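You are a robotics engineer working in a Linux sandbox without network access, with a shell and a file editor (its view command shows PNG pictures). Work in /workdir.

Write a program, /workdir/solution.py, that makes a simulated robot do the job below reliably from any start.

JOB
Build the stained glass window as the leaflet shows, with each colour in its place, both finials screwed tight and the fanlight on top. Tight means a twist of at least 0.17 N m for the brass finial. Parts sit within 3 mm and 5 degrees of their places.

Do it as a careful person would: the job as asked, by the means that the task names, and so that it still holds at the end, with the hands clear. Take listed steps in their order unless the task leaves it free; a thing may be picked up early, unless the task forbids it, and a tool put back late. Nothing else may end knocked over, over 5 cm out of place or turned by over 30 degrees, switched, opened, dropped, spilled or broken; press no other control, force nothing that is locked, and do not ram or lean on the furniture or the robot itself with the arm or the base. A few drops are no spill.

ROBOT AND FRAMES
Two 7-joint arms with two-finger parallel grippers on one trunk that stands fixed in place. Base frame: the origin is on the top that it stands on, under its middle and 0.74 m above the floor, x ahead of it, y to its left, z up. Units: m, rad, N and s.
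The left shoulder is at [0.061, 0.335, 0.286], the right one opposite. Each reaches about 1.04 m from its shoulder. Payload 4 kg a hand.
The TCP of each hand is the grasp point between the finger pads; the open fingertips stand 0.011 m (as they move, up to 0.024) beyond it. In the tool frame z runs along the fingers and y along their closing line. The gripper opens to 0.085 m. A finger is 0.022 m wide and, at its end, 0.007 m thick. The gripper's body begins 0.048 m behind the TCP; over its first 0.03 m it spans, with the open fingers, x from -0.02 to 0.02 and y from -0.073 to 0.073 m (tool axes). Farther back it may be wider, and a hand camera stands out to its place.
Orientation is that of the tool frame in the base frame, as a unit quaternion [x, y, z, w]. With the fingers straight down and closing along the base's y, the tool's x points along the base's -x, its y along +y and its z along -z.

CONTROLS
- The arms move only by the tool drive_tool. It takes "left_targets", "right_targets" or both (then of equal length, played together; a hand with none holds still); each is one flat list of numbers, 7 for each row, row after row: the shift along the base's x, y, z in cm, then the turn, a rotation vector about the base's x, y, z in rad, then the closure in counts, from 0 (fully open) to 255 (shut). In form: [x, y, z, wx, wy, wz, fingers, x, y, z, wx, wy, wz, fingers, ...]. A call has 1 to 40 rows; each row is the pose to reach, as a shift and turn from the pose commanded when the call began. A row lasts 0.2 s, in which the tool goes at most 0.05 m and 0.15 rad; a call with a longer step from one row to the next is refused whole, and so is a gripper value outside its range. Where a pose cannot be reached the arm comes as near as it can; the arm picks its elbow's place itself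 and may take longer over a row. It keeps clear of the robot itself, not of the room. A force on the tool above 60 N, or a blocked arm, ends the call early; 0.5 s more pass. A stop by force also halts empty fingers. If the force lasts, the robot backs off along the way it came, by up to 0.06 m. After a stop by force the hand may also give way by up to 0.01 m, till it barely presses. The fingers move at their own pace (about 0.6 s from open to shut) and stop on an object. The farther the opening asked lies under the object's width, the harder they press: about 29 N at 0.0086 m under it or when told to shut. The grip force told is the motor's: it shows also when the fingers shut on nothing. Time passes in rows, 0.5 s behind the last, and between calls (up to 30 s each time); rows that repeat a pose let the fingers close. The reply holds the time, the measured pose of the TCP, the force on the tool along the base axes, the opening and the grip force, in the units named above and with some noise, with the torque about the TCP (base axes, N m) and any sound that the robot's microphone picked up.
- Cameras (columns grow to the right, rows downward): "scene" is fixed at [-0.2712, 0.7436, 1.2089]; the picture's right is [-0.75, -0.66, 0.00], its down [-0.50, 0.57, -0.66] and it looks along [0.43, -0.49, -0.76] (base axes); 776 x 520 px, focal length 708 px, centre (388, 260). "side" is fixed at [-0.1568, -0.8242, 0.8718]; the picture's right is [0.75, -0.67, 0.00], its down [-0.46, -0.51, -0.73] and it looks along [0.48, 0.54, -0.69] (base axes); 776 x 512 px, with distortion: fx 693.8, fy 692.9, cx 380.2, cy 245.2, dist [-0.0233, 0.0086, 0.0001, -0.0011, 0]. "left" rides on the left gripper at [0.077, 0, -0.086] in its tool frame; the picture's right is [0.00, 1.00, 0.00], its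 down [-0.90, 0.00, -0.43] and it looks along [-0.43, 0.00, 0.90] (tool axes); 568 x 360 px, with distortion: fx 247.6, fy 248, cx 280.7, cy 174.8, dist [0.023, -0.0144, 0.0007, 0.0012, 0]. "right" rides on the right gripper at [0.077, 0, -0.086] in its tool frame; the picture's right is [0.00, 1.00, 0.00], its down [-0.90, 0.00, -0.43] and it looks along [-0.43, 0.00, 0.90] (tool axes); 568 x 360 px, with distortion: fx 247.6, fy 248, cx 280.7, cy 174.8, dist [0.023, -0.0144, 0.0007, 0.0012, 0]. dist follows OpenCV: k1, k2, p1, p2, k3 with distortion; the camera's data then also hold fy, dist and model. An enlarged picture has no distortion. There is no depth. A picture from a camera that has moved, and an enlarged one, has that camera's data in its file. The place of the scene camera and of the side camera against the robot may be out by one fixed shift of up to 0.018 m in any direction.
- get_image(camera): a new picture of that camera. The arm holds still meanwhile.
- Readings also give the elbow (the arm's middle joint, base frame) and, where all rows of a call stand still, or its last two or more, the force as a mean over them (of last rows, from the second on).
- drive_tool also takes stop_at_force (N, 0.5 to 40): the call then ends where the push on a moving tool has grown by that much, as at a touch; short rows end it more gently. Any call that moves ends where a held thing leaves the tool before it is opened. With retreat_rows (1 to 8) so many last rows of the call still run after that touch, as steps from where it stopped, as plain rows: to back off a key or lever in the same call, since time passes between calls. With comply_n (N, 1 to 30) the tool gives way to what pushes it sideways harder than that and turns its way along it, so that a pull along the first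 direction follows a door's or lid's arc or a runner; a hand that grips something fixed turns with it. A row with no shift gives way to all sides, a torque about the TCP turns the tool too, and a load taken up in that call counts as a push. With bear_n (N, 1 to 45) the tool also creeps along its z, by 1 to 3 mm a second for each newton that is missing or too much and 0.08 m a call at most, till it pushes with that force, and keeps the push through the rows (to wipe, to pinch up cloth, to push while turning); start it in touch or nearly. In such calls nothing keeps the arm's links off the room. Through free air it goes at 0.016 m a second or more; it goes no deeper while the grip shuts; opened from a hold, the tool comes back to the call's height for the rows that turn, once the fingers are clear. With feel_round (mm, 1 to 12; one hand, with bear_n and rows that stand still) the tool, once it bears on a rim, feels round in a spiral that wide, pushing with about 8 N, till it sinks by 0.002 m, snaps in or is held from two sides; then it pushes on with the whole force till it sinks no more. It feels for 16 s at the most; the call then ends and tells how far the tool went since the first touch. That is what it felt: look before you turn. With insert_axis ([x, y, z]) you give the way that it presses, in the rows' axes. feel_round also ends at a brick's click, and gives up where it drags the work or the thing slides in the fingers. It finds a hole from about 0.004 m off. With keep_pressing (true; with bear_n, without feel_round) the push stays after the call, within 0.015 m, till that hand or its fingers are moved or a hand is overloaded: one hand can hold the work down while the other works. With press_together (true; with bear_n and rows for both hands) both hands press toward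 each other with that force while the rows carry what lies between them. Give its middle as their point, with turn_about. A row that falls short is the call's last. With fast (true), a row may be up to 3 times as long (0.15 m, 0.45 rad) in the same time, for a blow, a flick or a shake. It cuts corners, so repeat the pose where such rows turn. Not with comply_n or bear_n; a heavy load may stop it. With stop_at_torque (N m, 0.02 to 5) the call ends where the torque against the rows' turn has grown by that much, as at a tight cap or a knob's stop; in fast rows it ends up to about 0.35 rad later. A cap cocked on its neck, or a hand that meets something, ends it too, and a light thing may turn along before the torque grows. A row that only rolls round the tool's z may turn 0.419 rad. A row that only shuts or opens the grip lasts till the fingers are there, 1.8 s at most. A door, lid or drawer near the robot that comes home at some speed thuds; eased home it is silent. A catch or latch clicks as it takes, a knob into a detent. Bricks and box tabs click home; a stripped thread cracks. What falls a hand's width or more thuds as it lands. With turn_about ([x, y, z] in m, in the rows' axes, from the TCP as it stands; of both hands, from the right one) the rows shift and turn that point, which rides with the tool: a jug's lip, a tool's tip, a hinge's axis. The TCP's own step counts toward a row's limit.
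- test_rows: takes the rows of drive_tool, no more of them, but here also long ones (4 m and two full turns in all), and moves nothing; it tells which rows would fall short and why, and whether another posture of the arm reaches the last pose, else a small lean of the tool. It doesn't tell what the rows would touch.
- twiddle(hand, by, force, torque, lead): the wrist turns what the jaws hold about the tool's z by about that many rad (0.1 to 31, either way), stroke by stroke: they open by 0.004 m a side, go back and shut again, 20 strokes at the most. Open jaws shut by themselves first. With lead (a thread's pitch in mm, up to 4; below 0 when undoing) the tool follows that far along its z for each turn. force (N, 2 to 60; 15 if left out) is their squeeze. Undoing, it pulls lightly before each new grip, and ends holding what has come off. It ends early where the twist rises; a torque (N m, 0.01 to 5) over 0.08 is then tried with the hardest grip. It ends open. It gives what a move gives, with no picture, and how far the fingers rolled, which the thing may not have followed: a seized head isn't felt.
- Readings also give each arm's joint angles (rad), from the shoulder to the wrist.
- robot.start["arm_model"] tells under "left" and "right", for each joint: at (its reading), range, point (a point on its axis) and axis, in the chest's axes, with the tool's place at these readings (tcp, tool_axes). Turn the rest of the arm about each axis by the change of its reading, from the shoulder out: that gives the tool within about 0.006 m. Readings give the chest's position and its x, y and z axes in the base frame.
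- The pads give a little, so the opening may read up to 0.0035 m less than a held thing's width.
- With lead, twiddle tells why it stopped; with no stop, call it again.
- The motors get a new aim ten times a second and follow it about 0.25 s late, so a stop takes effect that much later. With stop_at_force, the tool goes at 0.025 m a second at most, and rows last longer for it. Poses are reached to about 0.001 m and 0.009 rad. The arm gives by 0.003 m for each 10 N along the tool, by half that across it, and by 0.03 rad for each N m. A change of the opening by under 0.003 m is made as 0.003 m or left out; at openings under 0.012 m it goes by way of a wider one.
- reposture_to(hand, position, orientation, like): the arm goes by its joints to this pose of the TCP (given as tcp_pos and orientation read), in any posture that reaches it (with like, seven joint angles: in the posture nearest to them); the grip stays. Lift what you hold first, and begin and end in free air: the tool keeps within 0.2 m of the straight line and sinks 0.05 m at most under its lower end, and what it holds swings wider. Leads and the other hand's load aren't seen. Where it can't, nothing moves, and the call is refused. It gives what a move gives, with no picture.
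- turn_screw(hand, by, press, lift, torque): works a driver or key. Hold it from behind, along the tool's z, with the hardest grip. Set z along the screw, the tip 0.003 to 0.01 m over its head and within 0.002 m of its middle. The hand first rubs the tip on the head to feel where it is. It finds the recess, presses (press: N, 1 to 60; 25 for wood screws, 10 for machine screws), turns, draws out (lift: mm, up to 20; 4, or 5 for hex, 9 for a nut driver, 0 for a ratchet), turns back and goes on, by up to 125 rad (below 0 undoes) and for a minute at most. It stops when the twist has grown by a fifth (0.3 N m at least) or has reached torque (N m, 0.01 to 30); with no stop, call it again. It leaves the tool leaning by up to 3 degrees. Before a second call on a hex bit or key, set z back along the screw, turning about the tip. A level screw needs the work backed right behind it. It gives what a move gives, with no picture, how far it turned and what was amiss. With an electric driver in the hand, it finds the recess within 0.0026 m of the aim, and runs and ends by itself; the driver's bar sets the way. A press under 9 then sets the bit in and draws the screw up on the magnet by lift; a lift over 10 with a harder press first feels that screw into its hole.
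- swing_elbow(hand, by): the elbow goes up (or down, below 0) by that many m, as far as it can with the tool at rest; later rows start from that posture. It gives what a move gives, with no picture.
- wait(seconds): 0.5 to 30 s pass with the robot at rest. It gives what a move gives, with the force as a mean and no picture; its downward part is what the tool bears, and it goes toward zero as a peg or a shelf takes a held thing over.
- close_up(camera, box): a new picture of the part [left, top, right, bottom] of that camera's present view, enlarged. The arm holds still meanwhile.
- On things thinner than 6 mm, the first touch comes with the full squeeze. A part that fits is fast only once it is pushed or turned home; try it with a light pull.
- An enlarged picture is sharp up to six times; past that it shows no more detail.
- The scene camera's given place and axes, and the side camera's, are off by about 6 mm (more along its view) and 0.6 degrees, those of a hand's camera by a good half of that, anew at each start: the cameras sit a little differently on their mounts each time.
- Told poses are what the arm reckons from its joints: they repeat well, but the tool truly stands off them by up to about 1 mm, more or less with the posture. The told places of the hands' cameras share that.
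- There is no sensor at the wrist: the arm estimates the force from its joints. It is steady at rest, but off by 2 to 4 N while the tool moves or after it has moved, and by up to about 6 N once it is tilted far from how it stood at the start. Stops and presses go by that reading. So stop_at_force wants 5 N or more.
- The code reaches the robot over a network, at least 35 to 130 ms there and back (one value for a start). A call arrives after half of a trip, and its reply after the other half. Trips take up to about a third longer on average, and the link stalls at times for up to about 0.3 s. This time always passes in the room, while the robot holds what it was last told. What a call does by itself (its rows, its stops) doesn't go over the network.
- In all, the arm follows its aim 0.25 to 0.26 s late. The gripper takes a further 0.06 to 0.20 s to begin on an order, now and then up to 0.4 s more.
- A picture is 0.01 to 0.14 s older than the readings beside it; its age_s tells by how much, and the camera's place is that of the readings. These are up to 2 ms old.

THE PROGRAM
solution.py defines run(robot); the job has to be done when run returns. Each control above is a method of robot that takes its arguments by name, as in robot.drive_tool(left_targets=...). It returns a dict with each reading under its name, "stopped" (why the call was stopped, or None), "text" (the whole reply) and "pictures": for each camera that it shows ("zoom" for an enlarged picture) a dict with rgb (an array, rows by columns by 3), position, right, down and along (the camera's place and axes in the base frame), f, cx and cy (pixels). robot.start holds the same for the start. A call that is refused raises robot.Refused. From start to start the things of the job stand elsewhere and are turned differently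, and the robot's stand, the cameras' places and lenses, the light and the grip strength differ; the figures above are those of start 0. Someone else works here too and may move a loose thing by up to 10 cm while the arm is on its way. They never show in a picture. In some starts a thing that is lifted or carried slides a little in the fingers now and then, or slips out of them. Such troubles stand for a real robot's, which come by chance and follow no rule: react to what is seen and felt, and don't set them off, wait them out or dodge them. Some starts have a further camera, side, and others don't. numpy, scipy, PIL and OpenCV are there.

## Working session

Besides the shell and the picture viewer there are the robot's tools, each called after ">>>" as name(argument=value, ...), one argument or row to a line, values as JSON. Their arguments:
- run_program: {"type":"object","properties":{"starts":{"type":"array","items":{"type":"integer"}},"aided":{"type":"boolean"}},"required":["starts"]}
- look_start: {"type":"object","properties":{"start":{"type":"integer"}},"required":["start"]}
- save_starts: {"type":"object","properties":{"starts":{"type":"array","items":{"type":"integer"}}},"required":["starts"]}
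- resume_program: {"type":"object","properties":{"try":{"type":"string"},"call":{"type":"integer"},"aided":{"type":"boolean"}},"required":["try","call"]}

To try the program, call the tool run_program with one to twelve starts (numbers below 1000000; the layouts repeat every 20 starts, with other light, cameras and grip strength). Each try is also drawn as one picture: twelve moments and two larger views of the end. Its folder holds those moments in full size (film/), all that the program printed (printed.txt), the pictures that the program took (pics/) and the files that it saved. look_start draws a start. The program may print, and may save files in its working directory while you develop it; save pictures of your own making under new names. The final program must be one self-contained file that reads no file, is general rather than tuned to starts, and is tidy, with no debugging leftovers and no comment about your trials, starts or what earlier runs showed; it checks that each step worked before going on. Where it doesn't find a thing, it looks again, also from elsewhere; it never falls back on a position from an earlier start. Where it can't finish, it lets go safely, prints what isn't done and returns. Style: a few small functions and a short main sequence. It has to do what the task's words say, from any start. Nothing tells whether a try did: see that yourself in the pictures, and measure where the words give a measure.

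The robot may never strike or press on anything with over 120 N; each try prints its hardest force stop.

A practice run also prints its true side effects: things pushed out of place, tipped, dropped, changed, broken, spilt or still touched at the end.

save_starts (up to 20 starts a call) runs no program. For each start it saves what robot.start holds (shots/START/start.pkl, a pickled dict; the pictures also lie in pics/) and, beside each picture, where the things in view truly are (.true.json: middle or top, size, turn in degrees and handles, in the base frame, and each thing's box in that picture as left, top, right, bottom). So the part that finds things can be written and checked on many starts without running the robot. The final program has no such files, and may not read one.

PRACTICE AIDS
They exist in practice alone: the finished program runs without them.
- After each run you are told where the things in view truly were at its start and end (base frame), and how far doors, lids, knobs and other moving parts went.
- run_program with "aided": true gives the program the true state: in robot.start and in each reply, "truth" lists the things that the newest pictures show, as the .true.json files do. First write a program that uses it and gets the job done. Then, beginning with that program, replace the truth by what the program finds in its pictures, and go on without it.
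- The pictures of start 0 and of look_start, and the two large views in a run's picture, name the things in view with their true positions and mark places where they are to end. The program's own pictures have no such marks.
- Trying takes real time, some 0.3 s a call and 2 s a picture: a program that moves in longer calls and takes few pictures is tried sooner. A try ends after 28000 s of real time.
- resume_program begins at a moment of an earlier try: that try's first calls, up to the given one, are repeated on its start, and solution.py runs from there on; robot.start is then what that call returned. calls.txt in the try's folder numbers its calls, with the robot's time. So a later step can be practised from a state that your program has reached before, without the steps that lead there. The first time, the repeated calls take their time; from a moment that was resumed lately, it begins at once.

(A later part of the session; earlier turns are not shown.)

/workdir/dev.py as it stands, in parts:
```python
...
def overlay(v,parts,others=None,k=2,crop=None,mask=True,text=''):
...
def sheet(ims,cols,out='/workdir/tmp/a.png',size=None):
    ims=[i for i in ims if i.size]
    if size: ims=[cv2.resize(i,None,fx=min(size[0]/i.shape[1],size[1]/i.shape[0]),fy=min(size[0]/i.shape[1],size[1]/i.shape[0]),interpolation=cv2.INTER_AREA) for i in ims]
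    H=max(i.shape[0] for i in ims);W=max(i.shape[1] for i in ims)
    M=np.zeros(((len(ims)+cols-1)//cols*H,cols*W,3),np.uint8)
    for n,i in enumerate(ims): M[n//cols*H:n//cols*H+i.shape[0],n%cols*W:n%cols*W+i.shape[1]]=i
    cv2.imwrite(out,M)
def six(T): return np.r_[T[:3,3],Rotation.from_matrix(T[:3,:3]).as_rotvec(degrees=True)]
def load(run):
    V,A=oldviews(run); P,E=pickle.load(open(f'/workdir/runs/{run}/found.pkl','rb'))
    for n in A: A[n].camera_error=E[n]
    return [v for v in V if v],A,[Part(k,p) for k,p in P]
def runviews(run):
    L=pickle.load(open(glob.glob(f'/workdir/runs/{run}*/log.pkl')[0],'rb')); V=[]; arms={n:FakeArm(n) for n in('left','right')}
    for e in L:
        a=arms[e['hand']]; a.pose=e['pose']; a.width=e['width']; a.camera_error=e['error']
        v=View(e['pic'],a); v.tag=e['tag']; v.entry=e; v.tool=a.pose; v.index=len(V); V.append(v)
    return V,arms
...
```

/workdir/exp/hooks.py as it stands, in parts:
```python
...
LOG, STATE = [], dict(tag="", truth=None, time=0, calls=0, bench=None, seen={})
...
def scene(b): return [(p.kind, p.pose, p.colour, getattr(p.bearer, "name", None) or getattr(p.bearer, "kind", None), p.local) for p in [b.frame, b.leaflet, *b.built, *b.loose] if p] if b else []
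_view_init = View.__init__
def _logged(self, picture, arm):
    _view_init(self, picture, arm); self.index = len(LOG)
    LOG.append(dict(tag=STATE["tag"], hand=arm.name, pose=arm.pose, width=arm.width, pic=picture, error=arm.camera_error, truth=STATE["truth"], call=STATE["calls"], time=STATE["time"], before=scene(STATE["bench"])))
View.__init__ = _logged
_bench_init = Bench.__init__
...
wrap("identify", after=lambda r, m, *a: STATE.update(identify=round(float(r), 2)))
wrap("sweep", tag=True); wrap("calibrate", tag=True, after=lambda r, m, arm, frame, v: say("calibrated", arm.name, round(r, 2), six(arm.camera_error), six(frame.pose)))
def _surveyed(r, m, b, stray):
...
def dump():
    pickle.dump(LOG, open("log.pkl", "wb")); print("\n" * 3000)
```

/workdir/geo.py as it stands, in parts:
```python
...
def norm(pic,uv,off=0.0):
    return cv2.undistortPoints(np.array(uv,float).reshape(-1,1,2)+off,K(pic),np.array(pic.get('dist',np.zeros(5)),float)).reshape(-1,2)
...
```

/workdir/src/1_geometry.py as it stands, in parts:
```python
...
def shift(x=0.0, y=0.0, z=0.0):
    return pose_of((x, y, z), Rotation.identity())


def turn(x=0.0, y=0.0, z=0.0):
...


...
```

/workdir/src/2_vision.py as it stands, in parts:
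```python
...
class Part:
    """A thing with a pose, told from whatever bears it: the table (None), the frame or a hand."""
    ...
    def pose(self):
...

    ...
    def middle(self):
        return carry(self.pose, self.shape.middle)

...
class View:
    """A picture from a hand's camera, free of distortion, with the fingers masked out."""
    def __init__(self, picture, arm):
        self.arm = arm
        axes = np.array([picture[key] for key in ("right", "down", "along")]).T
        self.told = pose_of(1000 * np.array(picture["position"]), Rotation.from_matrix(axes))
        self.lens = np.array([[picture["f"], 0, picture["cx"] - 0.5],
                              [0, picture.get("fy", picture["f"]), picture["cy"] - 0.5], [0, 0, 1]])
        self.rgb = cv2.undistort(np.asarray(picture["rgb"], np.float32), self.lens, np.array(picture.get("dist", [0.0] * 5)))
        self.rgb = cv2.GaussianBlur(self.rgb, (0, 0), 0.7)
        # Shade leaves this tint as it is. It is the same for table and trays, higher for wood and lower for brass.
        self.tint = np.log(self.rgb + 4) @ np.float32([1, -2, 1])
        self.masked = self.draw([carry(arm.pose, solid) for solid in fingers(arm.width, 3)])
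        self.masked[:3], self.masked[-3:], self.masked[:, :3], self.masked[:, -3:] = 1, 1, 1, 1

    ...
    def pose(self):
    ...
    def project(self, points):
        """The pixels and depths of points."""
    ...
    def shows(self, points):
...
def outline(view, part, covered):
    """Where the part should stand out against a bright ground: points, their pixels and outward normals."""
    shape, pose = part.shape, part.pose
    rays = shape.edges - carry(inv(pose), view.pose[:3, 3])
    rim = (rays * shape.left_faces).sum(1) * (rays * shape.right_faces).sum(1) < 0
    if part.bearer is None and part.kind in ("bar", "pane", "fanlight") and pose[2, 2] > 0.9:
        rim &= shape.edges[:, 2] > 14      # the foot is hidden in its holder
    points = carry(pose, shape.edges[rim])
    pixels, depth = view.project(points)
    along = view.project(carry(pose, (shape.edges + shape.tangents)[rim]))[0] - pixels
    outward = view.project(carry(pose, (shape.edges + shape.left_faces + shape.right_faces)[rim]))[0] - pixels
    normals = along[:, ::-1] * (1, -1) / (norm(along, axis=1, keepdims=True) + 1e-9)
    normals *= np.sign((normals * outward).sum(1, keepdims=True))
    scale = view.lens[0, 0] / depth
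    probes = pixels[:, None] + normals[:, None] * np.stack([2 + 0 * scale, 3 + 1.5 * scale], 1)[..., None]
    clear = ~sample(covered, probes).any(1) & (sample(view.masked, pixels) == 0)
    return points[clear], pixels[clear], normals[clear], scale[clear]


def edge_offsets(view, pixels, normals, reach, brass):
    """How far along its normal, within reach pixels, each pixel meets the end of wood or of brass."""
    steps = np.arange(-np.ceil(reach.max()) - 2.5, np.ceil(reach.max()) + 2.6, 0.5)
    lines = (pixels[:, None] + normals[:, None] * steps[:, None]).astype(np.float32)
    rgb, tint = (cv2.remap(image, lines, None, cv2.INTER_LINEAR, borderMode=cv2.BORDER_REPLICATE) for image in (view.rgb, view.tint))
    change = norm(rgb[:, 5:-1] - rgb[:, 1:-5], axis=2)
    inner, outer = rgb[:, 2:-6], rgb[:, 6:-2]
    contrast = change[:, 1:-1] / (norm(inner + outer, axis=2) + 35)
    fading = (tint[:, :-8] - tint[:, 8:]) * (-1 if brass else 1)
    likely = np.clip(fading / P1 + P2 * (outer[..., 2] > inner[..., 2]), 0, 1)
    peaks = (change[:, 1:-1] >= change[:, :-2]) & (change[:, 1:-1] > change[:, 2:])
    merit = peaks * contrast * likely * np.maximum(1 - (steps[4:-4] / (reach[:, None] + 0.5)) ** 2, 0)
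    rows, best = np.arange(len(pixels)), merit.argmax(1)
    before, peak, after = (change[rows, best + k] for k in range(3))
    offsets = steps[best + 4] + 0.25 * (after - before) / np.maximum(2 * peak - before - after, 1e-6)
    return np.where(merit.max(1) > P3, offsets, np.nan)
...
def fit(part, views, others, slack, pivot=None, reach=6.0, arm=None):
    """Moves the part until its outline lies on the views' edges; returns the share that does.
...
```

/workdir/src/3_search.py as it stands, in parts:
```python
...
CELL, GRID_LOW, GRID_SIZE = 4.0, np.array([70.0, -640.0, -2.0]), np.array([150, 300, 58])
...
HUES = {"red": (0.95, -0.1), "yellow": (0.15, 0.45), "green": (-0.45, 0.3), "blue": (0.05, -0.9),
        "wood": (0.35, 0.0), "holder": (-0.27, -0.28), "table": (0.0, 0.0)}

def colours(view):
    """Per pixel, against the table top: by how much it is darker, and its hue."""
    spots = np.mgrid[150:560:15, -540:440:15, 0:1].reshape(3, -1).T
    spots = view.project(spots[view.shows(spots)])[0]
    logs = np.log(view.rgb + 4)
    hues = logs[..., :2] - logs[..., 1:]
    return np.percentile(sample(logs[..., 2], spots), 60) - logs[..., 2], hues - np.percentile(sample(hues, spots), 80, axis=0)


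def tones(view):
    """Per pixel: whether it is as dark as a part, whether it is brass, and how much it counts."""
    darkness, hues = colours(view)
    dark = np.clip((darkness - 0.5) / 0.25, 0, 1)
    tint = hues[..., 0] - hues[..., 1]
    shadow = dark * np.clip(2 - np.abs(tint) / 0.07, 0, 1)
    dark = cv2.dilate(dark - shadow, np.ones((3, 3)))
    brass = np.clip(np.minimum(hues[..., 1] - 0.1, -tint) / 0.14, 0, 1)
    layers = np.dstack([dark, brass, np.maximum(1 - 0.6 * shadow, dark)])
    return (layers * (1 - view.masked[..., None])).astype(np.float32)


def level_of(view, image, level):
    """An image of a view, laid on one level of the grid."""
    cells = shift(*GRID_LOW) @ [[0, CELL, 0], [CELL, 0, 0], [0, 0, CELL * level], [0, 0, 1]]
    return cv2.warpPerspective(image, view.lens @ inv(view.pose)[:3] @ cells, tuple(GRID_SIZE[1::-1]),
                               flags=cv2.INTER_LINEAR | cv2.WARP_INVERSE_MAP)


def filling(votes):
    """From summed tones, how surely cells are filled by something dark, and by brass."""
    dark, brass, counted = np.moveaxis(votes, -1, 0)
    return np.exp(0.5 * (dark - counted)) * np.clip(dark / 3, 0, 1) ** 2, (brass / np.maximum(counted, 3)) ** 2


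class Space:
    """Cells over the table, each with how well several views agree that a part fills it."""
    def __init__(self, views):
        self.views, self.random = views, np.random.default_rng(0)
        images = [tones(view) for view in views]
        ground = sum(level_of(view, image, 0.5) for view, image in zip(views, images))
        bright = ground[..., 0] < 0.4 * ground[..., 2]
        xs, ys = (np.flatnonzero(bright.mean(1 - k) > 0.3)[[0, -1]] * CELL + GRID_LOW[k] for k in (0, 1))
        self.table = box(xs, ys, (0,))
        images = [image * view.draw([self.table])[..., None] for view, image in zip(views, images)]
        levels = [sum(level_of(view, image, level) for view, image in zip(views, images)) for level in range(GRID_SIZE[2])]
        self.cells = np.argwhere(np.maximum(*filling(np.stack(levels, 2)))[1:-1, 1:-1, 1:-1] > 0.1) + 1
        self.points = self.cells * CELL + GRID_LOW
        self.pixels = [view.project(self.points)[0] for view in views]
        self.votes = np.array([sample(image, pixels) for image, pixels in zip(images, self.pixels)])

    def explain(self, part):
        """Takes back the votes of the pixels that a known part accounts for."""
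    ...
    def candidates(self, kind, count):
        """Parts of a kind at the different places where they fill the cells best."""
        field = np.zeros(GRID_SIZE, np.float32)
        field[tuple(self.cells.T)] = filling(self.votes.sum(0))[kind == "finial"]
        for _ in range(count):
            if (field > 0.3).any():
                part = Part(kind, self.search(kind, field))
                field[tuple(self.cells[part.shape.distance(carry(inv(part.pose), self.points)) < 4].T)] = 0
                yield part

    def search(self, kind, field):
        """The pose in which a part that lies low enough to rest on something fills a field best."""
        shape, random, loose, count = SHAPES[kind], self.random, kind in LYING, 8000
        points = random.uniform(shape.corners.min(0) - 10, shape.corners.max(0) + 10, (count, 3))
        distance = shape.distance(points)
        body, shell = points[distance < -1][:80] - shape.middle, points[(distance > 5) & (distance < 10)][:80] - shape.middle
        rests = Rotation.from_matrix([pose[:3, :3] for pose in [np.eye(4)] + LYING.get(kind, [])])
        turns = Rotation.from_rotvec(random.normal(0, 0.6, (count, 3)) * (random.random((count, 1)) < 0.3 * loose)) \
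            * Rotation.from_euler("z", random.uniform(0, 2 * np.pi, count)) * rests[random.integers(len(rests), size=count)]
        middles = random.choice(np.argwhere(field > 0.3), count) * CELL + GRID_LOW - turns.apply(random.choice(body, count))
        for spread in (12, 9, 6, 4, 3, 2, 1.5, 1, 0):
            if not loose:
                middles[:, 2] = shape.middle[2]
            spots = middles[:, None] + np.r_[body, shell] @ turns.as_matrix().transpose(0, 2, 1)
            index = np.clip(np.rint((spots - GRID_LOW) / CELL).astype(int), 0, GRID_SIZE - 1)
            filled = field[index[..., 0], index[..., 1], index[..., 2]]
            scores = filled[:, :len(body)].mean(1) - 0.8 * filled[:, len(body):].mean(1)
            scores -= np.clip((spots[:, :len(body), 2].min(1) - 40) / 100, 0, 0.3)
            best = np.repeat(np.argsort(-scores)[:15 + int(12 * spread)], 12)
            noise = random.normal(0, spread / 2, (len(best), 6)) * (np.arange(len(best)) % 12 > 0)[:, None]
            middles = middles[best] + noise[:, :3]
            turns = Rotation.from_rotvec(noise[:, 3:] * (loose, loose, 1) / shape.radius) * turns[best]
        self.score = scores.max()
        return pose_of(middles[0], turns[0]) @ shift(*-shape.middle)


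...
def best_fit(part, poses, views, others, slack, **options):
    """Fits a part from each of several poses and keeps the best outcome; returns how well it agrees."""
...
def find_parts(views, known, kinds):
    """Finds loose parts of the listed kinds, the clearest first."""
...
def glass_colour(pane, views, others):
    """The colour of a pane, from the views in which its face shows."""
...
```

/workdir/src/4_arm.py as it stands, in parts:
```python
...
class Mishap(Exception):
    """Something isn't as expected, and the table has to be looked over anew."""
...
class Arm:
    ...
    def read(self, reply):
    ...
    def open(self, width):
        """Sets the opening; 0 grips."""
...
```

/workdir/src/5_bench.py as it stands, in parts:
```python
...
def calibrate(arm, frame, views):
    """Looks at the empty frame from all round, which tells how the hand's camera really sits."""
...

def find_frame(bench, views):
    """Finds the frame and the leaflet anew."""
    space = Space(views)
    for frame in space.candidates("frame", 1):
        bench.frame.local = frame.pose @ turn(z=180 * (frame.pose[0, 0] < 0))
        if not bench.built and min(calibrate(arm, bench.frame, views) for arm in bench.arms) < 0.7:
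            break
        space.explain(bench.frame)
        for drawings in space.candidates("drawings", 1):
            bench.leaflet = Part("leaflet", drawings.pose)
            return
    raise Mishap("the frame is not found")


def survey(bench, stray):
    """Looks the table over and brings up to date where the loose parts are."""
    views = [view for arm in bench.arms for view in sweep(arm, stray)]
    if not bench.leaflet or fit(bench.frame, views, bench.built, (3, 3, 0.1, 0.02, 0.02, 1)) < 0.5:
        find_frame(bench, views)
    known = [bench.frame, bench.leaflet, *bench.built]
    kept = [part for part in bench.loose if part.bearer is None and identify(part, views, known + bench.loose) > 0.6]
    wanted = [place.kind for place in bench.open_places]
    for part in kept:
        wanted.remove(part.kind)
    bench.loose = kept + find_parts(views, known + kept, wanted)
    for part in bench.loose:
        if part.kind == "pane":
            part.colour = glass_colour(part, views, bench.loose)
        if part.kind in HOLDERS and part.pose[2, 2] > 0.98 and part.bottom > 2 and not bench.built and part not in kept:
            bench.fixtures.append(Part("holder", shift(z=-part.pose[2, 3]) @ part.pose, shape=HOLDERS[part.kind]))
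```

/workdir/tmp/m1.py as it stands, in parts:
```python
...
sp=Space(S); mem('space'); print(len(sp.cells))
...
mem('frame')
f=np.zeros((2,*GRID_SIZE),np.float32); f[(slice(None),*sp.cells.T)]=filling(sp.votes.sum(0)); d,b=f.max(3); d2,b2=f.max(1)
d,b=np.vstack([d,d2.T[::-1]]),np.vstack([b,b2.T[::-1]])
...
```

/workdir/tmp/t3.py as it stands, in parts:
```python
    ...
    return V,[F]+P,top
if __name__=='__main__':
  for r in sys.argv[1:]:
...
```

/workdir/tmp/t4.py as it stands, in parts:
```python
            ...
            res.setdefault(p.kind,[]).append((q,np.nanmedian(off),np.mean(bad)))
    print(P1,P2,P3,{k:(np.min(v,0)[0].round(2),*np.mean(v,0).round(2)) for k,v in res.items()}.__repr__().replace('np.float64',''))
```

View /workdir/tmp/a.png

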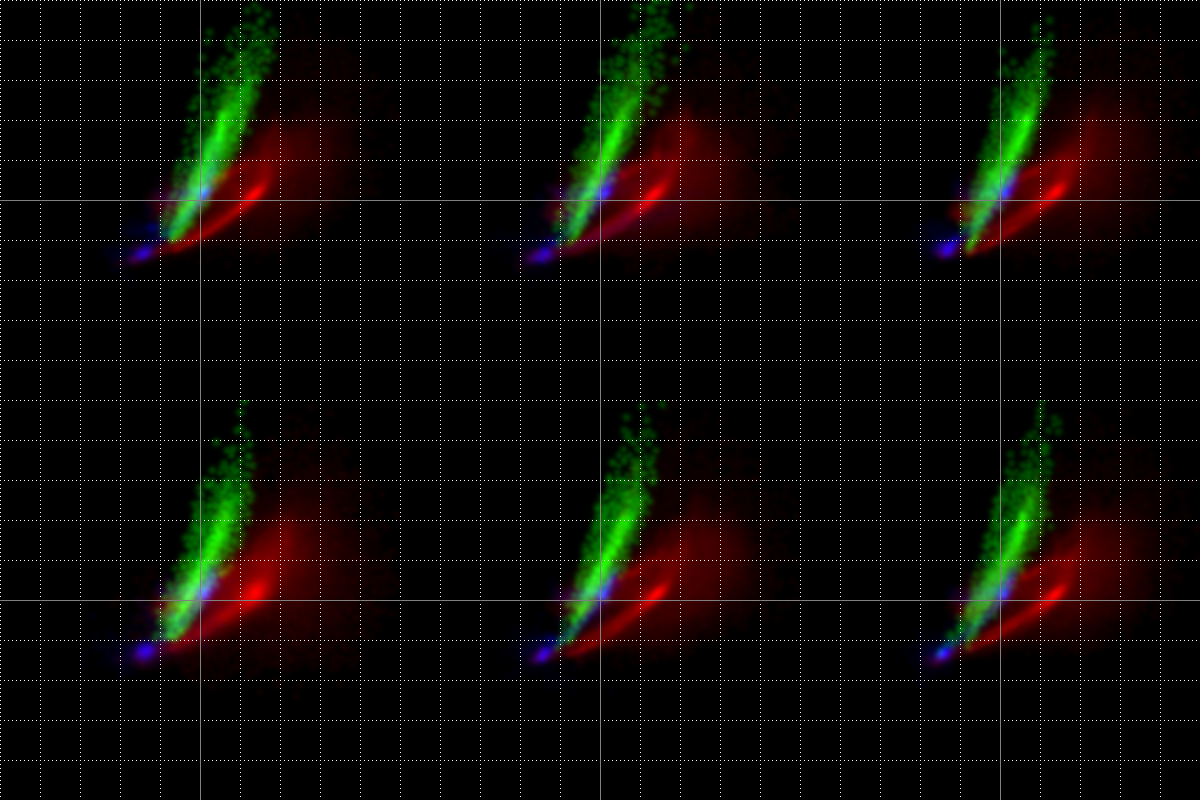

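```bash
cd /workdir && python3 - <<'EOF'
s=open('src/3_search.py').read()
a=s.index('def tones'); b=s.index('def level_of')
s=s[:a]+'''def tones(view):
    """Per pixel: whether it is as dark as a part, whether it is brass, and how much it counts."""
    darkness, hues = colours(view)
    dark = np.clip((darkness - 0.5) / 0.25, 0, 1)
    shadow = dark * ((norm(hues - HUES["holder"], axis=2) < 0.25) | (norm(hues - HUES["shade"], axis=2) < 0.11))
    dark = cv2.dilate(dark - shadow, np.ones((3, 3)))
    brass = np.clip(np.minimum(hues[..., 1] - 0.1, hues[..., 1] - hues[..., 0]) / 0.14, 0, 1)
    return np.uint8(np.dstack([dark, brass, np.maximum(1 - 0.6 * shadow, dark)]) * 255) * (1 - view.masked[..., None])


'''+s[b:]
s=s.replace('"table": (0.0, 0.0)}','"shade": (0.03, 0.04)}')
s=s.replace('''    return cv2.warpPerspective(image, view.lens @ inv(view.pose)[:3] @ cells, tuple(GRID_SIZE[1::-1]),
                               flags=cv2.INTER_LINEAR | cv2.WARP_INVERSE_MAP)
''','''    return np.float32(cv2.warpPerspective(image, view.lens @ inv(view.pose)[:3] @ cells, tuple(GRID_SIZE[1::-1]),
                                          flags=cv2.INTER_LINEAR | cv2.WARP_INVERSE_MAP))
''')
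s=s.replace("dark, brass, counted = np.moveaxis(votes, -1, 0)","dark, brass, counted = np.moveaxis(votes, -1, 0) / 255")
s=s.replace('''        levels = [sum(level_of(view, image, level) for view, image in zip(views, images)) for level in range(GRID_SIZE[2])]
        self.cells = np.argwhere(np.maximum(*filling(np.stack(levels, 2)))[1:-1, 1:-1, 1:-1] > 0.1) + 1
        self.points = self.cells * CELL + GRID_LOW
        self.pixels = [view.project(self.points)[0] for view in views]
''','''        levels = (sum(level_of(view, image, level) for view, image in zip(views, images)) for level in range(GRID_SIZE[2]))
        self.cells = np.argwhere(np.dstack([np.maximum(*filling(votes)) > 0.1 for votes in levels])[1:-1, 1:-1, 1:-1]) + 1
        self.points = self.cells * CELL + GRID_LOW
        self.pixels = [np.int16(np.rint(view.project(self.points)[0].clip(-9, 9999))) for view in views]
''')
s=s.replace("filling(self.votes.sum(0))","filling(self.votes.sum(0, dtype=np.float32))")
s=s.replace('''            spots = middles[:, None] + np.r_[body, shell] @ turns.as_matrix().transpose(0, 2, 1)
            index = np.clip(np.rint((spots - GRID_LOW) / CELL).astype(int), 0, GRID_SIZE - 1)
''','''            spots = np.float32(np.r_[body, shell] / CELL) @ np.float32(turns.inv().as_matrix())
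            spots += (middles - GRID_LOW)[:, None] / CELL + 0.5
            index = np.int16(spots).clip(0, np.int16(GRID_SIZE - 1))
''')
s=s.replace("scores -= np.clip((spots[:, :len(body), 2].min(1) - 40) / 100, 0, 0.3)","scores -= np.clip((index[:, :len(body), 2].min(1) * CELL - 42) / 100, 0, 0.3)")
open('src/3_search.py','w').write(s)

s=open('src/5_bench.py').read()
a=s.index('def find_frame'); b=s.index('def survey')
s=s[:a]+'''def find_frame(bench, views):
    """Finds the frame and the leaflet anew."""
    space = Space(views)
    poses = [frame.pose @ turn(z=180 * (frame.pose[0, 0] < 0)) for _ in range(3) for frame in space.candidates("frame", 2)]
    if not poses or best_fit(bench.frame, poses, views, bench.built, (5, 5, 0.1, 0.02, 0.02, 2), reach=12) < 0.2 or \\
            not bench.built and min(calibrate(arm, bench.frame, views) for arm in bench.arms) < 0.6:
        raise Mishap("the frame is not found")
    space.explain(bench.frame)
    for drawings in space.candidates("drawings", 1):
        bench.leaflet = Part("leaflet", drawings.pose)


'''+s[b:]
open('src/5_bench.py','w').write(s)
s=open('src/2_vision.py').read()
s=s.replace('''        self.rgb = cv2.undistort(np.asarray(picture["rgb"], np.float32), self.lens, np.array(picture.get("dist", [0.0] * 5)))
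        self.rgb = cv2.GaussianBlur(self.rgb, (0, 0), 0.7)
''','''        rgb = cv2.undistort(np.float32(picture["rgb"]), self.lens, np.array(picture.get("dist", [0.0] * 5)))
        rgb = cv2.GaussianBlur(rgb, (0, 0), 0.7)
        self.rgb = np.uint8(rgb + 0.5)
''').replace("self.tint = np.log(self.rgb + 4)","self.tint = np.log(rgb + 4)")
s=s.replace("rgb, tint = (cv2.remap(image, lines, None, cv2.INTER_LINEAR, borderMode=cv2.BORDER_REPLICATE) for image in (view.rgb, view.tint))",
"rgb, tint = (np.float32(cv2.remap(image, lines, None, cv2.INTER_LINEAR, borderMode=cv2.BORDER_REPLICATE))\n                 for image in (view.rgb, view.tint))")
open('src/2_vision.py','w').write(s)
s=open('src/3_search.py').read()
s=s.replace("np.log(view.rgb + 4)","np.log(view.rgb + np.float32(4))")
open('src/3_search.py','w').write(s)
s=open('exp/hooks.py').read()
s=s.replace('''    LOG.append(dict(tag''','''    flush()
    LOG.append(dict(tag''').replace('''_view_init = View.__init__''','''OUT = open("log.pks", "wb")
def flush():
    if LOG and LOG[-1]: pickle.dump(LOG[-1], OUT); OUT.flush(); LOG[-1] = None
_view_init = View.__init__''').replace('''pickle.dump(LOG, open("log.pkl", "wb")); print("\\n" * 3000)''','''flush(); print("peak MB", __import__("resource").getrusage(0).ru_maxrss // 1024, "cpu", round(time.process_time())); print("\\n" * 3000)''')
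open('exp/hooks.py','w').write(s)
s=open('dev.py').read()
s=s.replace('''def runviews(run):
    L=pickle.load(open(glob.glob(f'/workdir/runs/{run}*/log.pkl')[0],'rb')); V=[];''','''def readlog(run):
    f=open(sorted(glob.glob(f'/workdir/runs/{run}/log.pk?')+glob.glob(f'/workdir/runs/{run}_*/log.pk?'))[0],'rb'); L=[]
    if f.name.endswith('pkl'): return pickle.load(f)
    while True:
        try: L.append(pickle.load(f))
        except Exception: return L
def runviews(run):
    L=readlog(run); V=[];''')
open('dev.py','w').write(s)
EOF
sed -i 's/sp.votes.sum(0)/sp.votes.sum(0,dtype=np.float32)/' tmp/m1.py; ./py tmp/m1.py
cat > tmp/t5.py <<'EOF'
# offline survey test: t5.py RUN...
from dev import *
import sys,time
KINDS=['bar']*3+['pane']*12+['rail','fanlight','finial','finial']
def analyse(run):
    V,A=runviews(run); V=[v for v in V[:30] if v.tag in('survey','cal','sweep','calibrate')][:28]
    for a in A.values(): a.camera_error=np.eye(4)
    S=[v for v in V if v.tag in('survey','sweep')]
    t=time.time(); sp=Space(S)
    poses=[f.pose@turn(z=180*(f.pose[0,0]<0)) for _ in range(3) for f in sp.candidates('frame',2)]
    F=Part('frame',poses[0]); q=best_fit(F,poses,S,[],(5,5,.1,.02,.02,2),reach=12)
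    print(run,'frame',six(F.pose)[[0,1,5]],round(q,2),[six(p)[1].round() for p in poses].__repr__().replace('np.float64',''),round(time.time()-t))
    for a in A.values():
        for r in (9,4): q=fit(F,[v for v in V if v.arm is a],[],(5,5,.1,.02,.02,2),arm=a,reach=r)
        print('  ',a.name,round(q,2),six(F.pose)[[0,1,5]],six(a.camera_error))
    sp.explain(F); L=Part('leaflet',next(sp.candidates('drawings',1)).pose); del sp
    truth={}
    for v in V:
        for t in v.entry['truth'] or []: truth[(t['name'],tuple(t['centre']))]=1
    t=time.time(); P=find_parts(V,[F,L],KINDS); print('  found',len(P),'in',round(time.time()-t),'leaflet',six(L.pose)[[0,1,5]])
    for p in P:
        tr=min(truth,key=lambda k:norm(np.array(k[1])*1000-p.middle)); d=p.middle-np.array(tr[1])*1000
        p.colour=col=glass_colour(p,V,P) if p.kind=='pane' else ''
        if p.kind not in('pane','bar') or norm(d)>5 or abs(p.pose[0,0])<.98 or p.quality<.6 or (p.kind=='pane' and (col or '')[:3]!=tr[0][:3]): print('  ',p.kind,p.note,round(p.quality,2),p.middle.round(0),'up',p.pose[:3,2],'x',p.pose[:3,0],(tr[0][:6],d) if norm(d)<20 else '',col)
    pickle.dump(([(p.kind,p.pose) for p in [F,L]+P],{n:a.camera_error for n,a in A.items()}),open(glob.glob(f'runs/{run}*')[0]+'/found.pkl','wb'))
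    return V,[F]+P
if __name__=='__main__':
  for r in sys.argv[1:]:
    V,P=analyse(r)
    sheet([overlay(V[i],P,k=1.5,mask=False) for i in (2,3,4,15)],2)
EOF
(./py tmp/t5.py 015_start1 016_start3 016_start5 016_start6 016_start8 > tmp/o1.txt 2>&1 &) ; ./py tmp/t5.py 013_start2 013_start7 013_start10 013_start13 013_start16 013_start19 > tmp/o2.txt 2>&1; cat tmp/o1.txt tmp/o2.txt
```

```text
start 10 MB peak; now 10 0.0
import 81 MB peak; now 81 0.4
views 155 MB peak; now 150 0.6
space 195 MB peak; now 189 1.7
136028
[380.89  23.81  -0.     0.     0.   179.58] 0.7264981
[341.13 370.17  -0.     0.     0.    -2.5 ] 0.41871485
[381.27 250.41   0.     0.     0.    -3.87] 0.32583123
frame 223 MB peak; now 215 2.3
015_start1 frame [380.32 -27.53   0.2 ] 0.65 [(-32.0), (413.0), (-28.0), (413.0), (-28.0), (-469.0)] 4
   left 0.88 [379.83 -29.57  -0.05] [-0.82  5.67  3.68  0.01  0.01  0.18]
   right 0.84 [379.84 -29.78   0.03] [-3.29  1.77 -1.03 -0.15  0.18  0.28]
  found 18 in 79 leaflet [ 529.93 -458.29    0.03]
   fanlight (0.7, 0.87) 0.92 [495. 260.  52.] up [0. 0. 1.] x [ 1.  0. -0.]  
   finial (0.6, 0.69) 0.69 [208. -17.  11.] up [-0.16 -0.98 -0.06] x [ 0.99 -0.16 -0.  ]  
   pane (0.6, 0.68) 0.7 [ 479. -391.   27.] up [ 0. -0.  1.] x [ 1.   -0.05 -0.  ] ('red pa', array([-1.45, -0.88, -5.56])) red
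   pane (0.55, 0.6) 0.6 [ 479. -470.   32.] up [ 0.01 -0.01  1.  ] x [ 1.    0.02 -0.01] ('yellow', array([-0.71,  0.31, -0.9 ])) yellow
   rail (0.5, 0.55) 0.55 [464. 437.   2.] up [-0.05 -0.68  0.73] x [0.06 0.73 0.69]  
016_start3 frame [378.11  22.06   0.38] 0.51 [(24.0), (370.0), (22.0), (369.0), (20.0), (374.0)] 3
   left 0.88 [379.46  20.04  -0.  ] [ 0.63 -1.67 -2.15  0.14 -0.39  0.1 ]
   right 0.91 [379.76  19.7   -0.03] [-1.02  1.36 -0.67  0.1  -0.06  0.19]
  found 19 in 68 leaflet [ 526.2  -410.32    0.09]
   finial (0.7, 0.83) 0.83 [290. 275.  26.] up [ 0.02 -0.02  1.  ] x [ 1.    0.09 -0.02]  
   finial (0.7, 0.79) 0.89 [290. 345.  26.] up [ 0.04 -0.05  1.  ] x [ 0.98  0.17 -0.04]  
   fanlight (0.7, 0.85) 0.85 [495. 310.  51.] up [ 0. -0.  1.] x [ 1. -0. -0.]  
   rail (0.6, 0.71) 0.79 [342. 368.  18.] up [-0.27  0.02  0.96] x [ 0.96 -0.06  0.27]  
016_start5 frame [382.99  17.94   0.31] 0.46 [(16.0), (424.0), (16.0), (421.0), (18.0), (423.0)] 3
   left 0.88 [379.7   20.23  -0.01] [-0.23  1.57  3.4  -0.31  0.23  0.3 ]
   right 0.89 [379.95  19.76  -0.03] [-0.26 -1.23 -5.6  -0.41 -0.6   0.19]
  found 18 in 62 leaflet [ 533.   -413.31    0.1 ]
   finial (0.7, 0.85) 0.86 [290. 275.  26.] up [ 0.01 -0.03  1.  ] x [ 1.    0.09 -0.01]  
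   rail (0.7, 0.75) 0.83 [380. 430.  28.] up [0.   0.03 1.  ] x [ 0.   -1.    0.03]  
   fanlight (0.7, 0.9) 0.92 [495. 311.  51.] up [0. 0. 1.] x [ 1.  0. -0.]  
016_start6 frame [380.88  19.29   0.18] 0.7 [(19.0), (429.0), (18.0), (428.0), (20.0), (428.0)] 3
   left 0.89 [379.75  19.98   0.04] [-0.9  -0.84  2.47 -0.09  0.14  0.14]
   right 0.9 [381.59  19.56  -0.03] [-1.66  2.   -6.37  0.28 -0.17  0.22]
  found 19 in 55 leaflet [ 532.72 -413.72   -1.05]
   rail (0.7, 0.74) 0.82 [380. 429.  27.] up [-0.   -0.3   0.96] x [ 0.   -0.96 -0.3 ]  
   fanlight (0.7, 0.83) 0.84 [495. 310.  52.] up [-0. -0.  1.] x [1. 0. 0.]  
   finial (0.6, 0.79) 0.78 [230. 356.  19.] up [-0.9  -0.44 -0.05] x [-0.44  0.9  -0.04]  
   finial (0.6, 0.66) 0.66 [282.  71.  12.] up [ 0.74  0.67 -0.06] x [-0.67  0.74 -0.  ]  
016_start8 frame [393.42  28.22  -1.01] 0.71 [(28.0), (431.0), (27.0), (427.0), (28.0), (428.0)] 3
   left 0.86 [390.97  26.59  -0.84] [ 2.93 -1.18 -3.21  0.01  0.04 -0.14]
   right 0.85 [391.15  26.35  -0.92] [ 0.28  1.08 -5.97 -0.29 -0.14 -0.23]
  found 19 in 61 leaflet [ 528.61 -409.71   -0.91]
   finial (0.7, 0.85) 0.85 [289. 275.  25.] up [-0.   -0.06  1.  ] x [ 1.   -0.09 -0.  ]  
   finial (0.7, 0.74) 0.73 [260. 357.  19.] up [-0.18  0.97 -0.17] x [ 0.98  0.18 -0.01]  
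   fanlight (0.7, 0.83) 0.92 [495. 310.  51.] up [-0. -0.  1.] x [1. 0. 0.]  
   rail (0.6, 0.76) 0.81 [379. 430.  28.] up [ 0. -0.  1.] x [ 0. -1. -0.]  
   pane (0.6, 0.69) 0.7 [ 333. -399.  152.] up [0.03 0.01 1.  ] x [ 1.    0.   -0.03]  green
013_start2 frame [387.86  31.76  -2.62] 0.57 [(32.0), (336.0), (32.0), (412.0), (28.0), (333.0)] 3
   left 0.85 [393.21  28.78  -2.63] [-3.13 -2.34 -1.01  0.1  -0.22 -0.23]
   right 0.85 [392.74  28.13  -2.73] [ 0.64 -1.    7.83  0.02 -0.19 -0.1 ]
  found 19 in 70 leaflet [ 527.85 -414.83    1.15]
   fanlight (0.7, 0.84) 0.85 [495. 311.  51.] up [-0. -0.  1.] x [1. 0. 0.]  
   finial (0.6, 0.65) 0.65 [252. 367.  20.] up [-0.86  0.5  -0.11] x [ 0.5   0.86 -0.02]  
   rail (0.6, 0.66) 0.67 [448. 401.  11.] up [0.15 0.05 0.99] x [ 0.99 -0.07 -0.14]  
   finial (0.55, 0.62) 0.61 [286.  36.  12.] up [ 0.55  0.84 -0.01] x [-0.84  0.55 -0.01]  
013_start7 frame [277.39  20.05   0.39] 0.51 [(19.0), (350.0), (20.0), (347.0), (20.0), (348.0)] 3
   left 0.84 [279.92  20.99   0.06] [-1.4  -1.46  0.22 -0.05 -0.34  0.39]
   right 0.79 [281.    21.71   0.13] [ 2.79  0.71  4.05  0.59 -0.21 -0.08]
  found 19 in 61 leaflet [ 439.83 -420.87    0.8 ]
   rail (0.7, 0.83) 0.85 [347. 350.  23.] up [-0.48  0.03  0.88] x [ 0.87 -0.05  0.48]  
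   fanlight (0.7, 0.86) 0.86 [395. 311.  52.] up [-0. -0.  1.] x [1. 0. 0.]  
   pane (0.7, 0.89) 0.88 [ 394. -504.   28.] up [-0.02  0.    1.  ] x [1.   0.   0.02] ('blue p', array([ 1.67, -2.24, -4.94])) blue
   pane (0.7, 0.73) 0.77 [ 392. -424.   28.] up [0.03 0.02 1.  ] x [ 1.   -0.02 -0.03] ('yellow', array([ 0.93, -1.65, -4.7 ])) yellow
   finial (0.6, 0.7) 0.72 [223. 262.  21.] up [-0.99  0.1  -0.05] x [-0.1 -1.  -0. ]  
   finial (0.6, 0.64) 0.7 [219. 369.  21.] up [ 0.8  -0.59  0.05] x [ 0.59  0.8  -0.  ]  
013_start10 frame [384.19  17.34   1.95] 0.49 [(17.0), (426.0), (17.0), (-428.0), (16.0), (-424.0)] 4
   left 0.86 [384.29  18.57   1.45] [-1.14  0.71 -3.02 -0.13 -0.    0.08]
   right 0.86 [386.34  18.26   1.46] [-0.28 -1.73 -5.5  -0.14 -0.44 -0.38]
  found 19 in 71 leaflet [ 532.38 -417.07   -0.74]
   finial (0.7, 0.71) 0.72 [321. 268.  20.] up [ 0.22 -0.96  0.17] x [ 0.98  0.22 -0.02]  
   fanlight (0.7, 0.73) 0.81 [495. 309.  51.] up [-0.  0.  1.] x [ 1. -0.  0.]  
   finial (0.6, 0.66) 0.66 [269. 333.  19.] up [-0.58  0.8  -0.12] x [-0.81 -0.59 -0.01]  
   rail (0.6, 0.68) 0.77 [380. 429.  26.] up [0.   0.03 1.  ] x [ 0.    1.   -0.03]  
013_start13 frame [329.88  19.83   0.1 ] 0.62 [(20.0), (378.0), (20.0), (376.0), (20.0), (376.0)] 3
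   left 0.84 [328.91  19.3   -0.2 ] [-1.93 -0.03 -5.57  0.17  0.12  0.27]
   right 0.85 [329.68  19.93  -0.01] [ 0.45 -0.38 -0.5   0.19 -0.08 -0.07]
  found 19 in 60 leaflet [ 477.97 -416.58    0.22]
   finial (0.7, 0.83) 0.83 [240. 275.  26.] up [ 0.02 -0.02  1.  ] x [ 1.    0.09 -0.02]  
   rail (0.7, 0.75) 0.83 [281. 436.  26.] up [ 0.   -0.01  1.  ] x [ 0.05 -1.   -0.01]  
   fanlight (0.7, 0.82) 0.83 [445. 310.  50.] up [ 0.01 -0.    1.  ] x [ 1.   -0.   -0.01]  
   finial (0.55, 0.62) 0.62 [275. 351.  18.] up [ 0.64  0.76 -0.13] x [ 0.77 -0.64 -0.  ]  
013_start16 frame [381.7   19.08  -0.15] 0.66 [(18.0), (462.0), (20.0), (455.0), (16.0), (460.0)] 3
   left 0.87 [379.11  19.94  -0.06] [ 2.63  1.19 -0.76 -0.07  0.1  -0.21]
   right 0.87 [379.1   19.92  -0.08] [-0.79 -1.11  6.14 -0.21 -0.03  0.23]
  found 19 in 68 leaflet [ 527.44 -404.94    1.75]
   finial (0.7, 0.83) 0.83 [289. 275.  26.] up [ 0.03 -0.03  1.  ] x [ 1.    0.09 -0.02]  
   fanlight (0.7, 0.87) 0.88 [494. 310.  52.] up [0. 0. 1.] x [ 1.  0. -0.]  
   finial (0.6, 0.64) 0.65 [271. 354.  21.] up [-0.83 -0.55  0.08] x [-0.55  0.83 -0.02]  
   rail (0.55, 0.6) 0.77 [368. 467.  22.] up [0.06 0.05 1.  ] x [ 0.33 -0.94  0.02]  
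013_start19 frame [379.81  23.08  -0.3 ] 0.5 [(24.0), (431.0), (23.0), (430.0), (20.0), (432.0)] 3
   left 0.86 [379.1   20.45  -0.05] [-0.26 -2.17 -0.41  0.25  0.25 -0.24]
   right 0.86 [379.84  19.86  -0.16] [ 0.68  0.31  4.82 -0.05  0.37  0.13]
  found 19 in 73 leaflet [ 535.91 -414.92    1.09]
   fanlight (0.7, 0.81) 0.9 [495. 310.  52.] up [0. 0. 1.] x [ 1.    0.01 -0.  ]  
   finial (0.6, 0.72) 0.72 [321. 223.  21.] up [ 0.02 -0.99  0.11] x [ 1.    0.02 -0.  ]  
   rail (0.6, 0.74) 0.83 [380. 431.  28.] up [0.   0.01 1.  ] x [ 0.   -1.    0.01]  
   finial (0.5, 0.54) 0.52 [296. 390.  15.] up [-0.04 -0.99  0.12] x [-1.    0.04 -0.  ]  
```

```bash
cd /workdir && cat >> dev.py <<'EOF'
def load2(run):
    V,A=runviews(run); P,E=pickle.load(open(glob.glob(f'/workdir/runs/{run}*')[0]+'/found.pkl','rb'))
    for n in A: A[n].camera_error=E[n]
    return V,A,[Part(k,p) for k,p in P]
EOF
cat > tmp/f5.py <<'EOF'
from dev import *
V,A,P=load2('015_start1')
P=[p for p in P if p.kind!='rail']
r=Part('rail',shift(470,425,12)@turn(x=-90)@turn(z=90))
C=[V[i] for i in (108,109,128,129)]
for W in (C,V[:28]):
    W=[v for v in W if v.shows([r.middle]).all()]
    print(len(W),fit(r,W,P,(5,5,5,10,10,10),reach=12),fit(r,W,P,(5,5,5,10,10,10),reach=5),r.middle,r.pose[:3,2],r.pose[:3,1])
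sheet([overlay(v,[r],P,k=1.4,mask=False) for v in [C[0],C[1],V[0],V[1],V[2],V[3],V[4],V[5],V[6]]],3,size=(640,400))
EOF
./py tmp/f5.py
```

```text
4 0.8217687074829932 0.8212824010914052 [463.48 435.4   13.  ] [ 0.08  0.99 -0.08] [-1.    0.08 -0.  ]
11 0.6982272360999194 0.7 [463.5  435.64  12.69] [ 0.07  1.   -0.07] [-1.    0.07 -0.  ]
```

View /workdir/tmp/a.png

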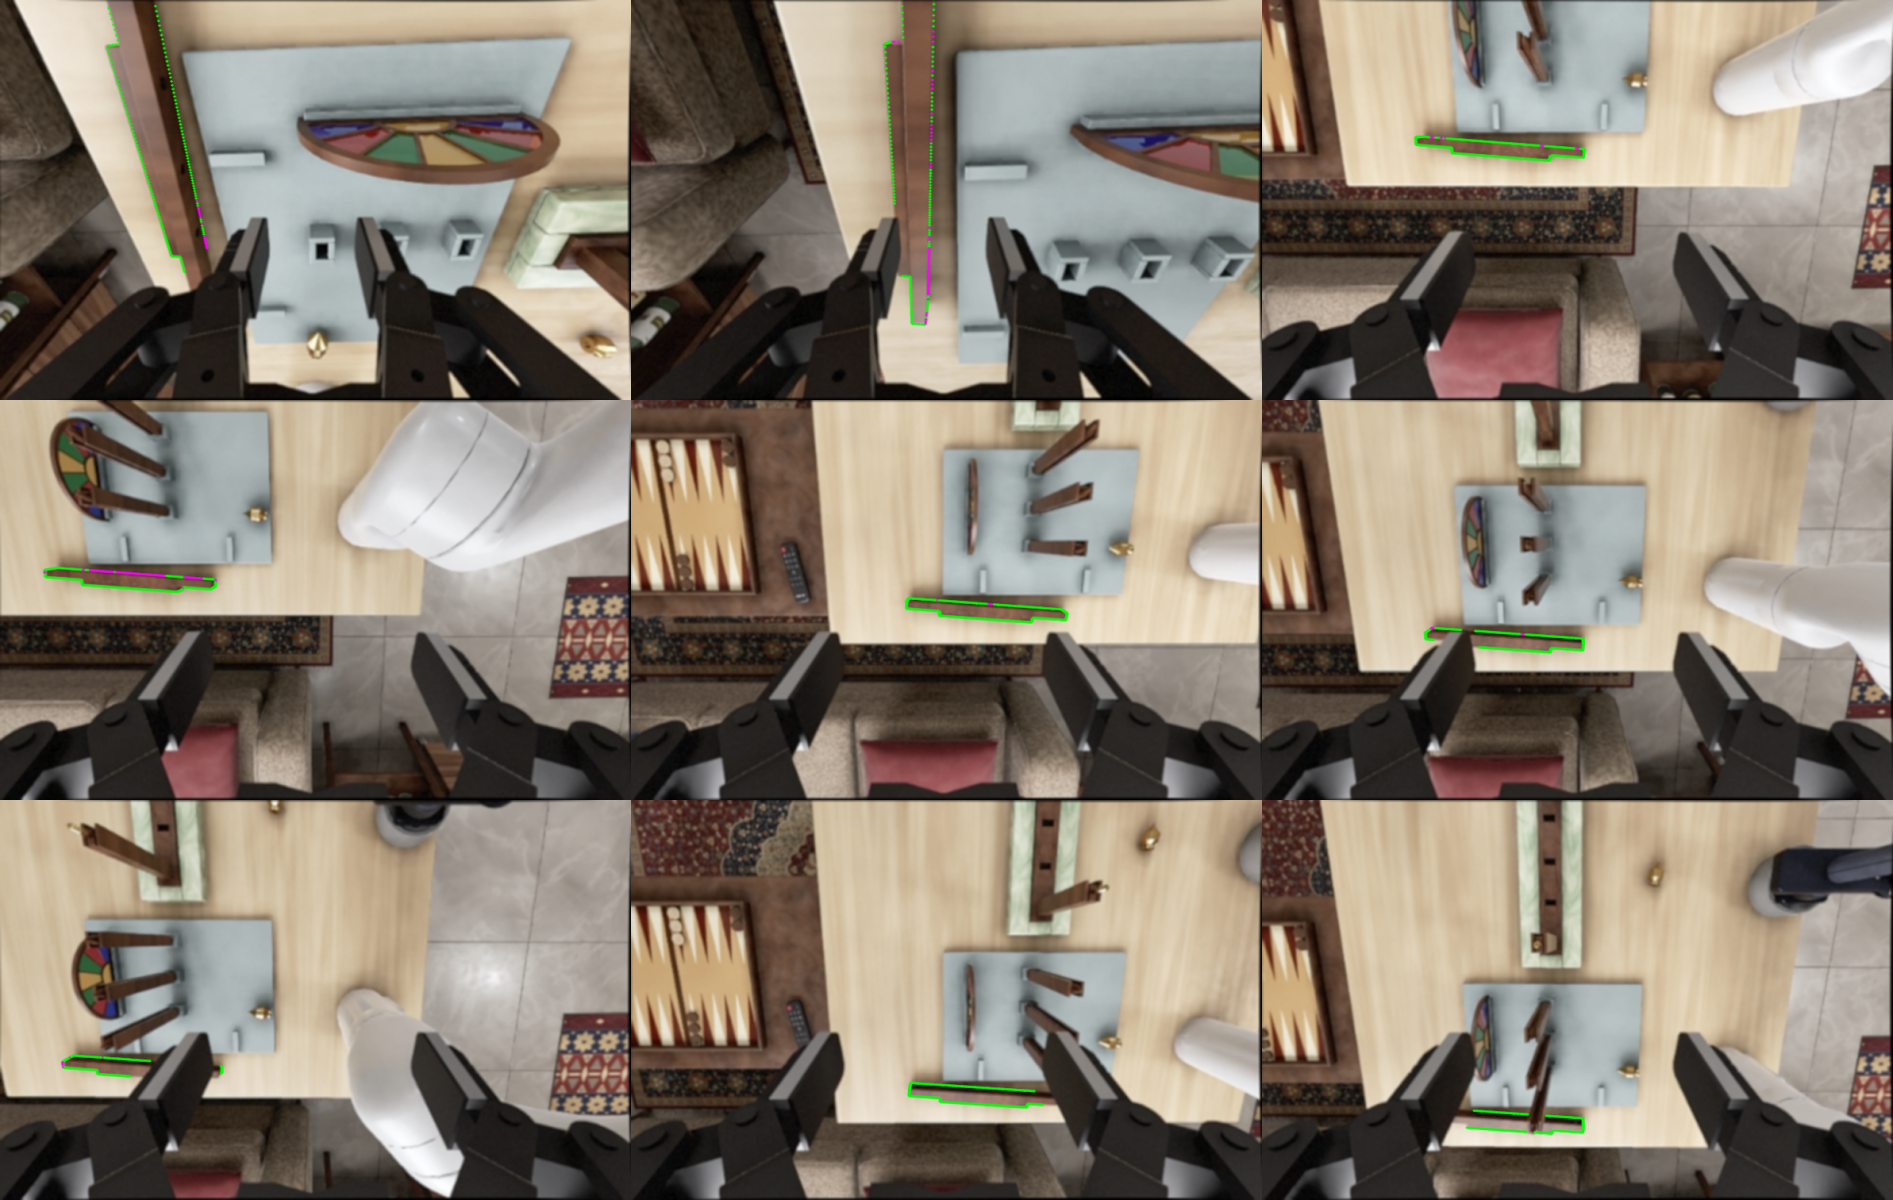

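```bash
cd /workdir && cat > tmp/f5.py <<'EOF'
from dev import *
ims=[]
for r,ii in (('016_start5',(1,3,4,7,8,17)),('016_start8',(10,12,13))):
    V,A,P=load2(r); P=[p for p in P if p.kind!='leaflet']
    ims+=[overlay(V[i],P,k=1.4,mask=False,text=str(i)) for i in ii]
sheet(ims,3,size=(640,400))
EOF
./py tmp/f5.py
```

```text
(no output)
```

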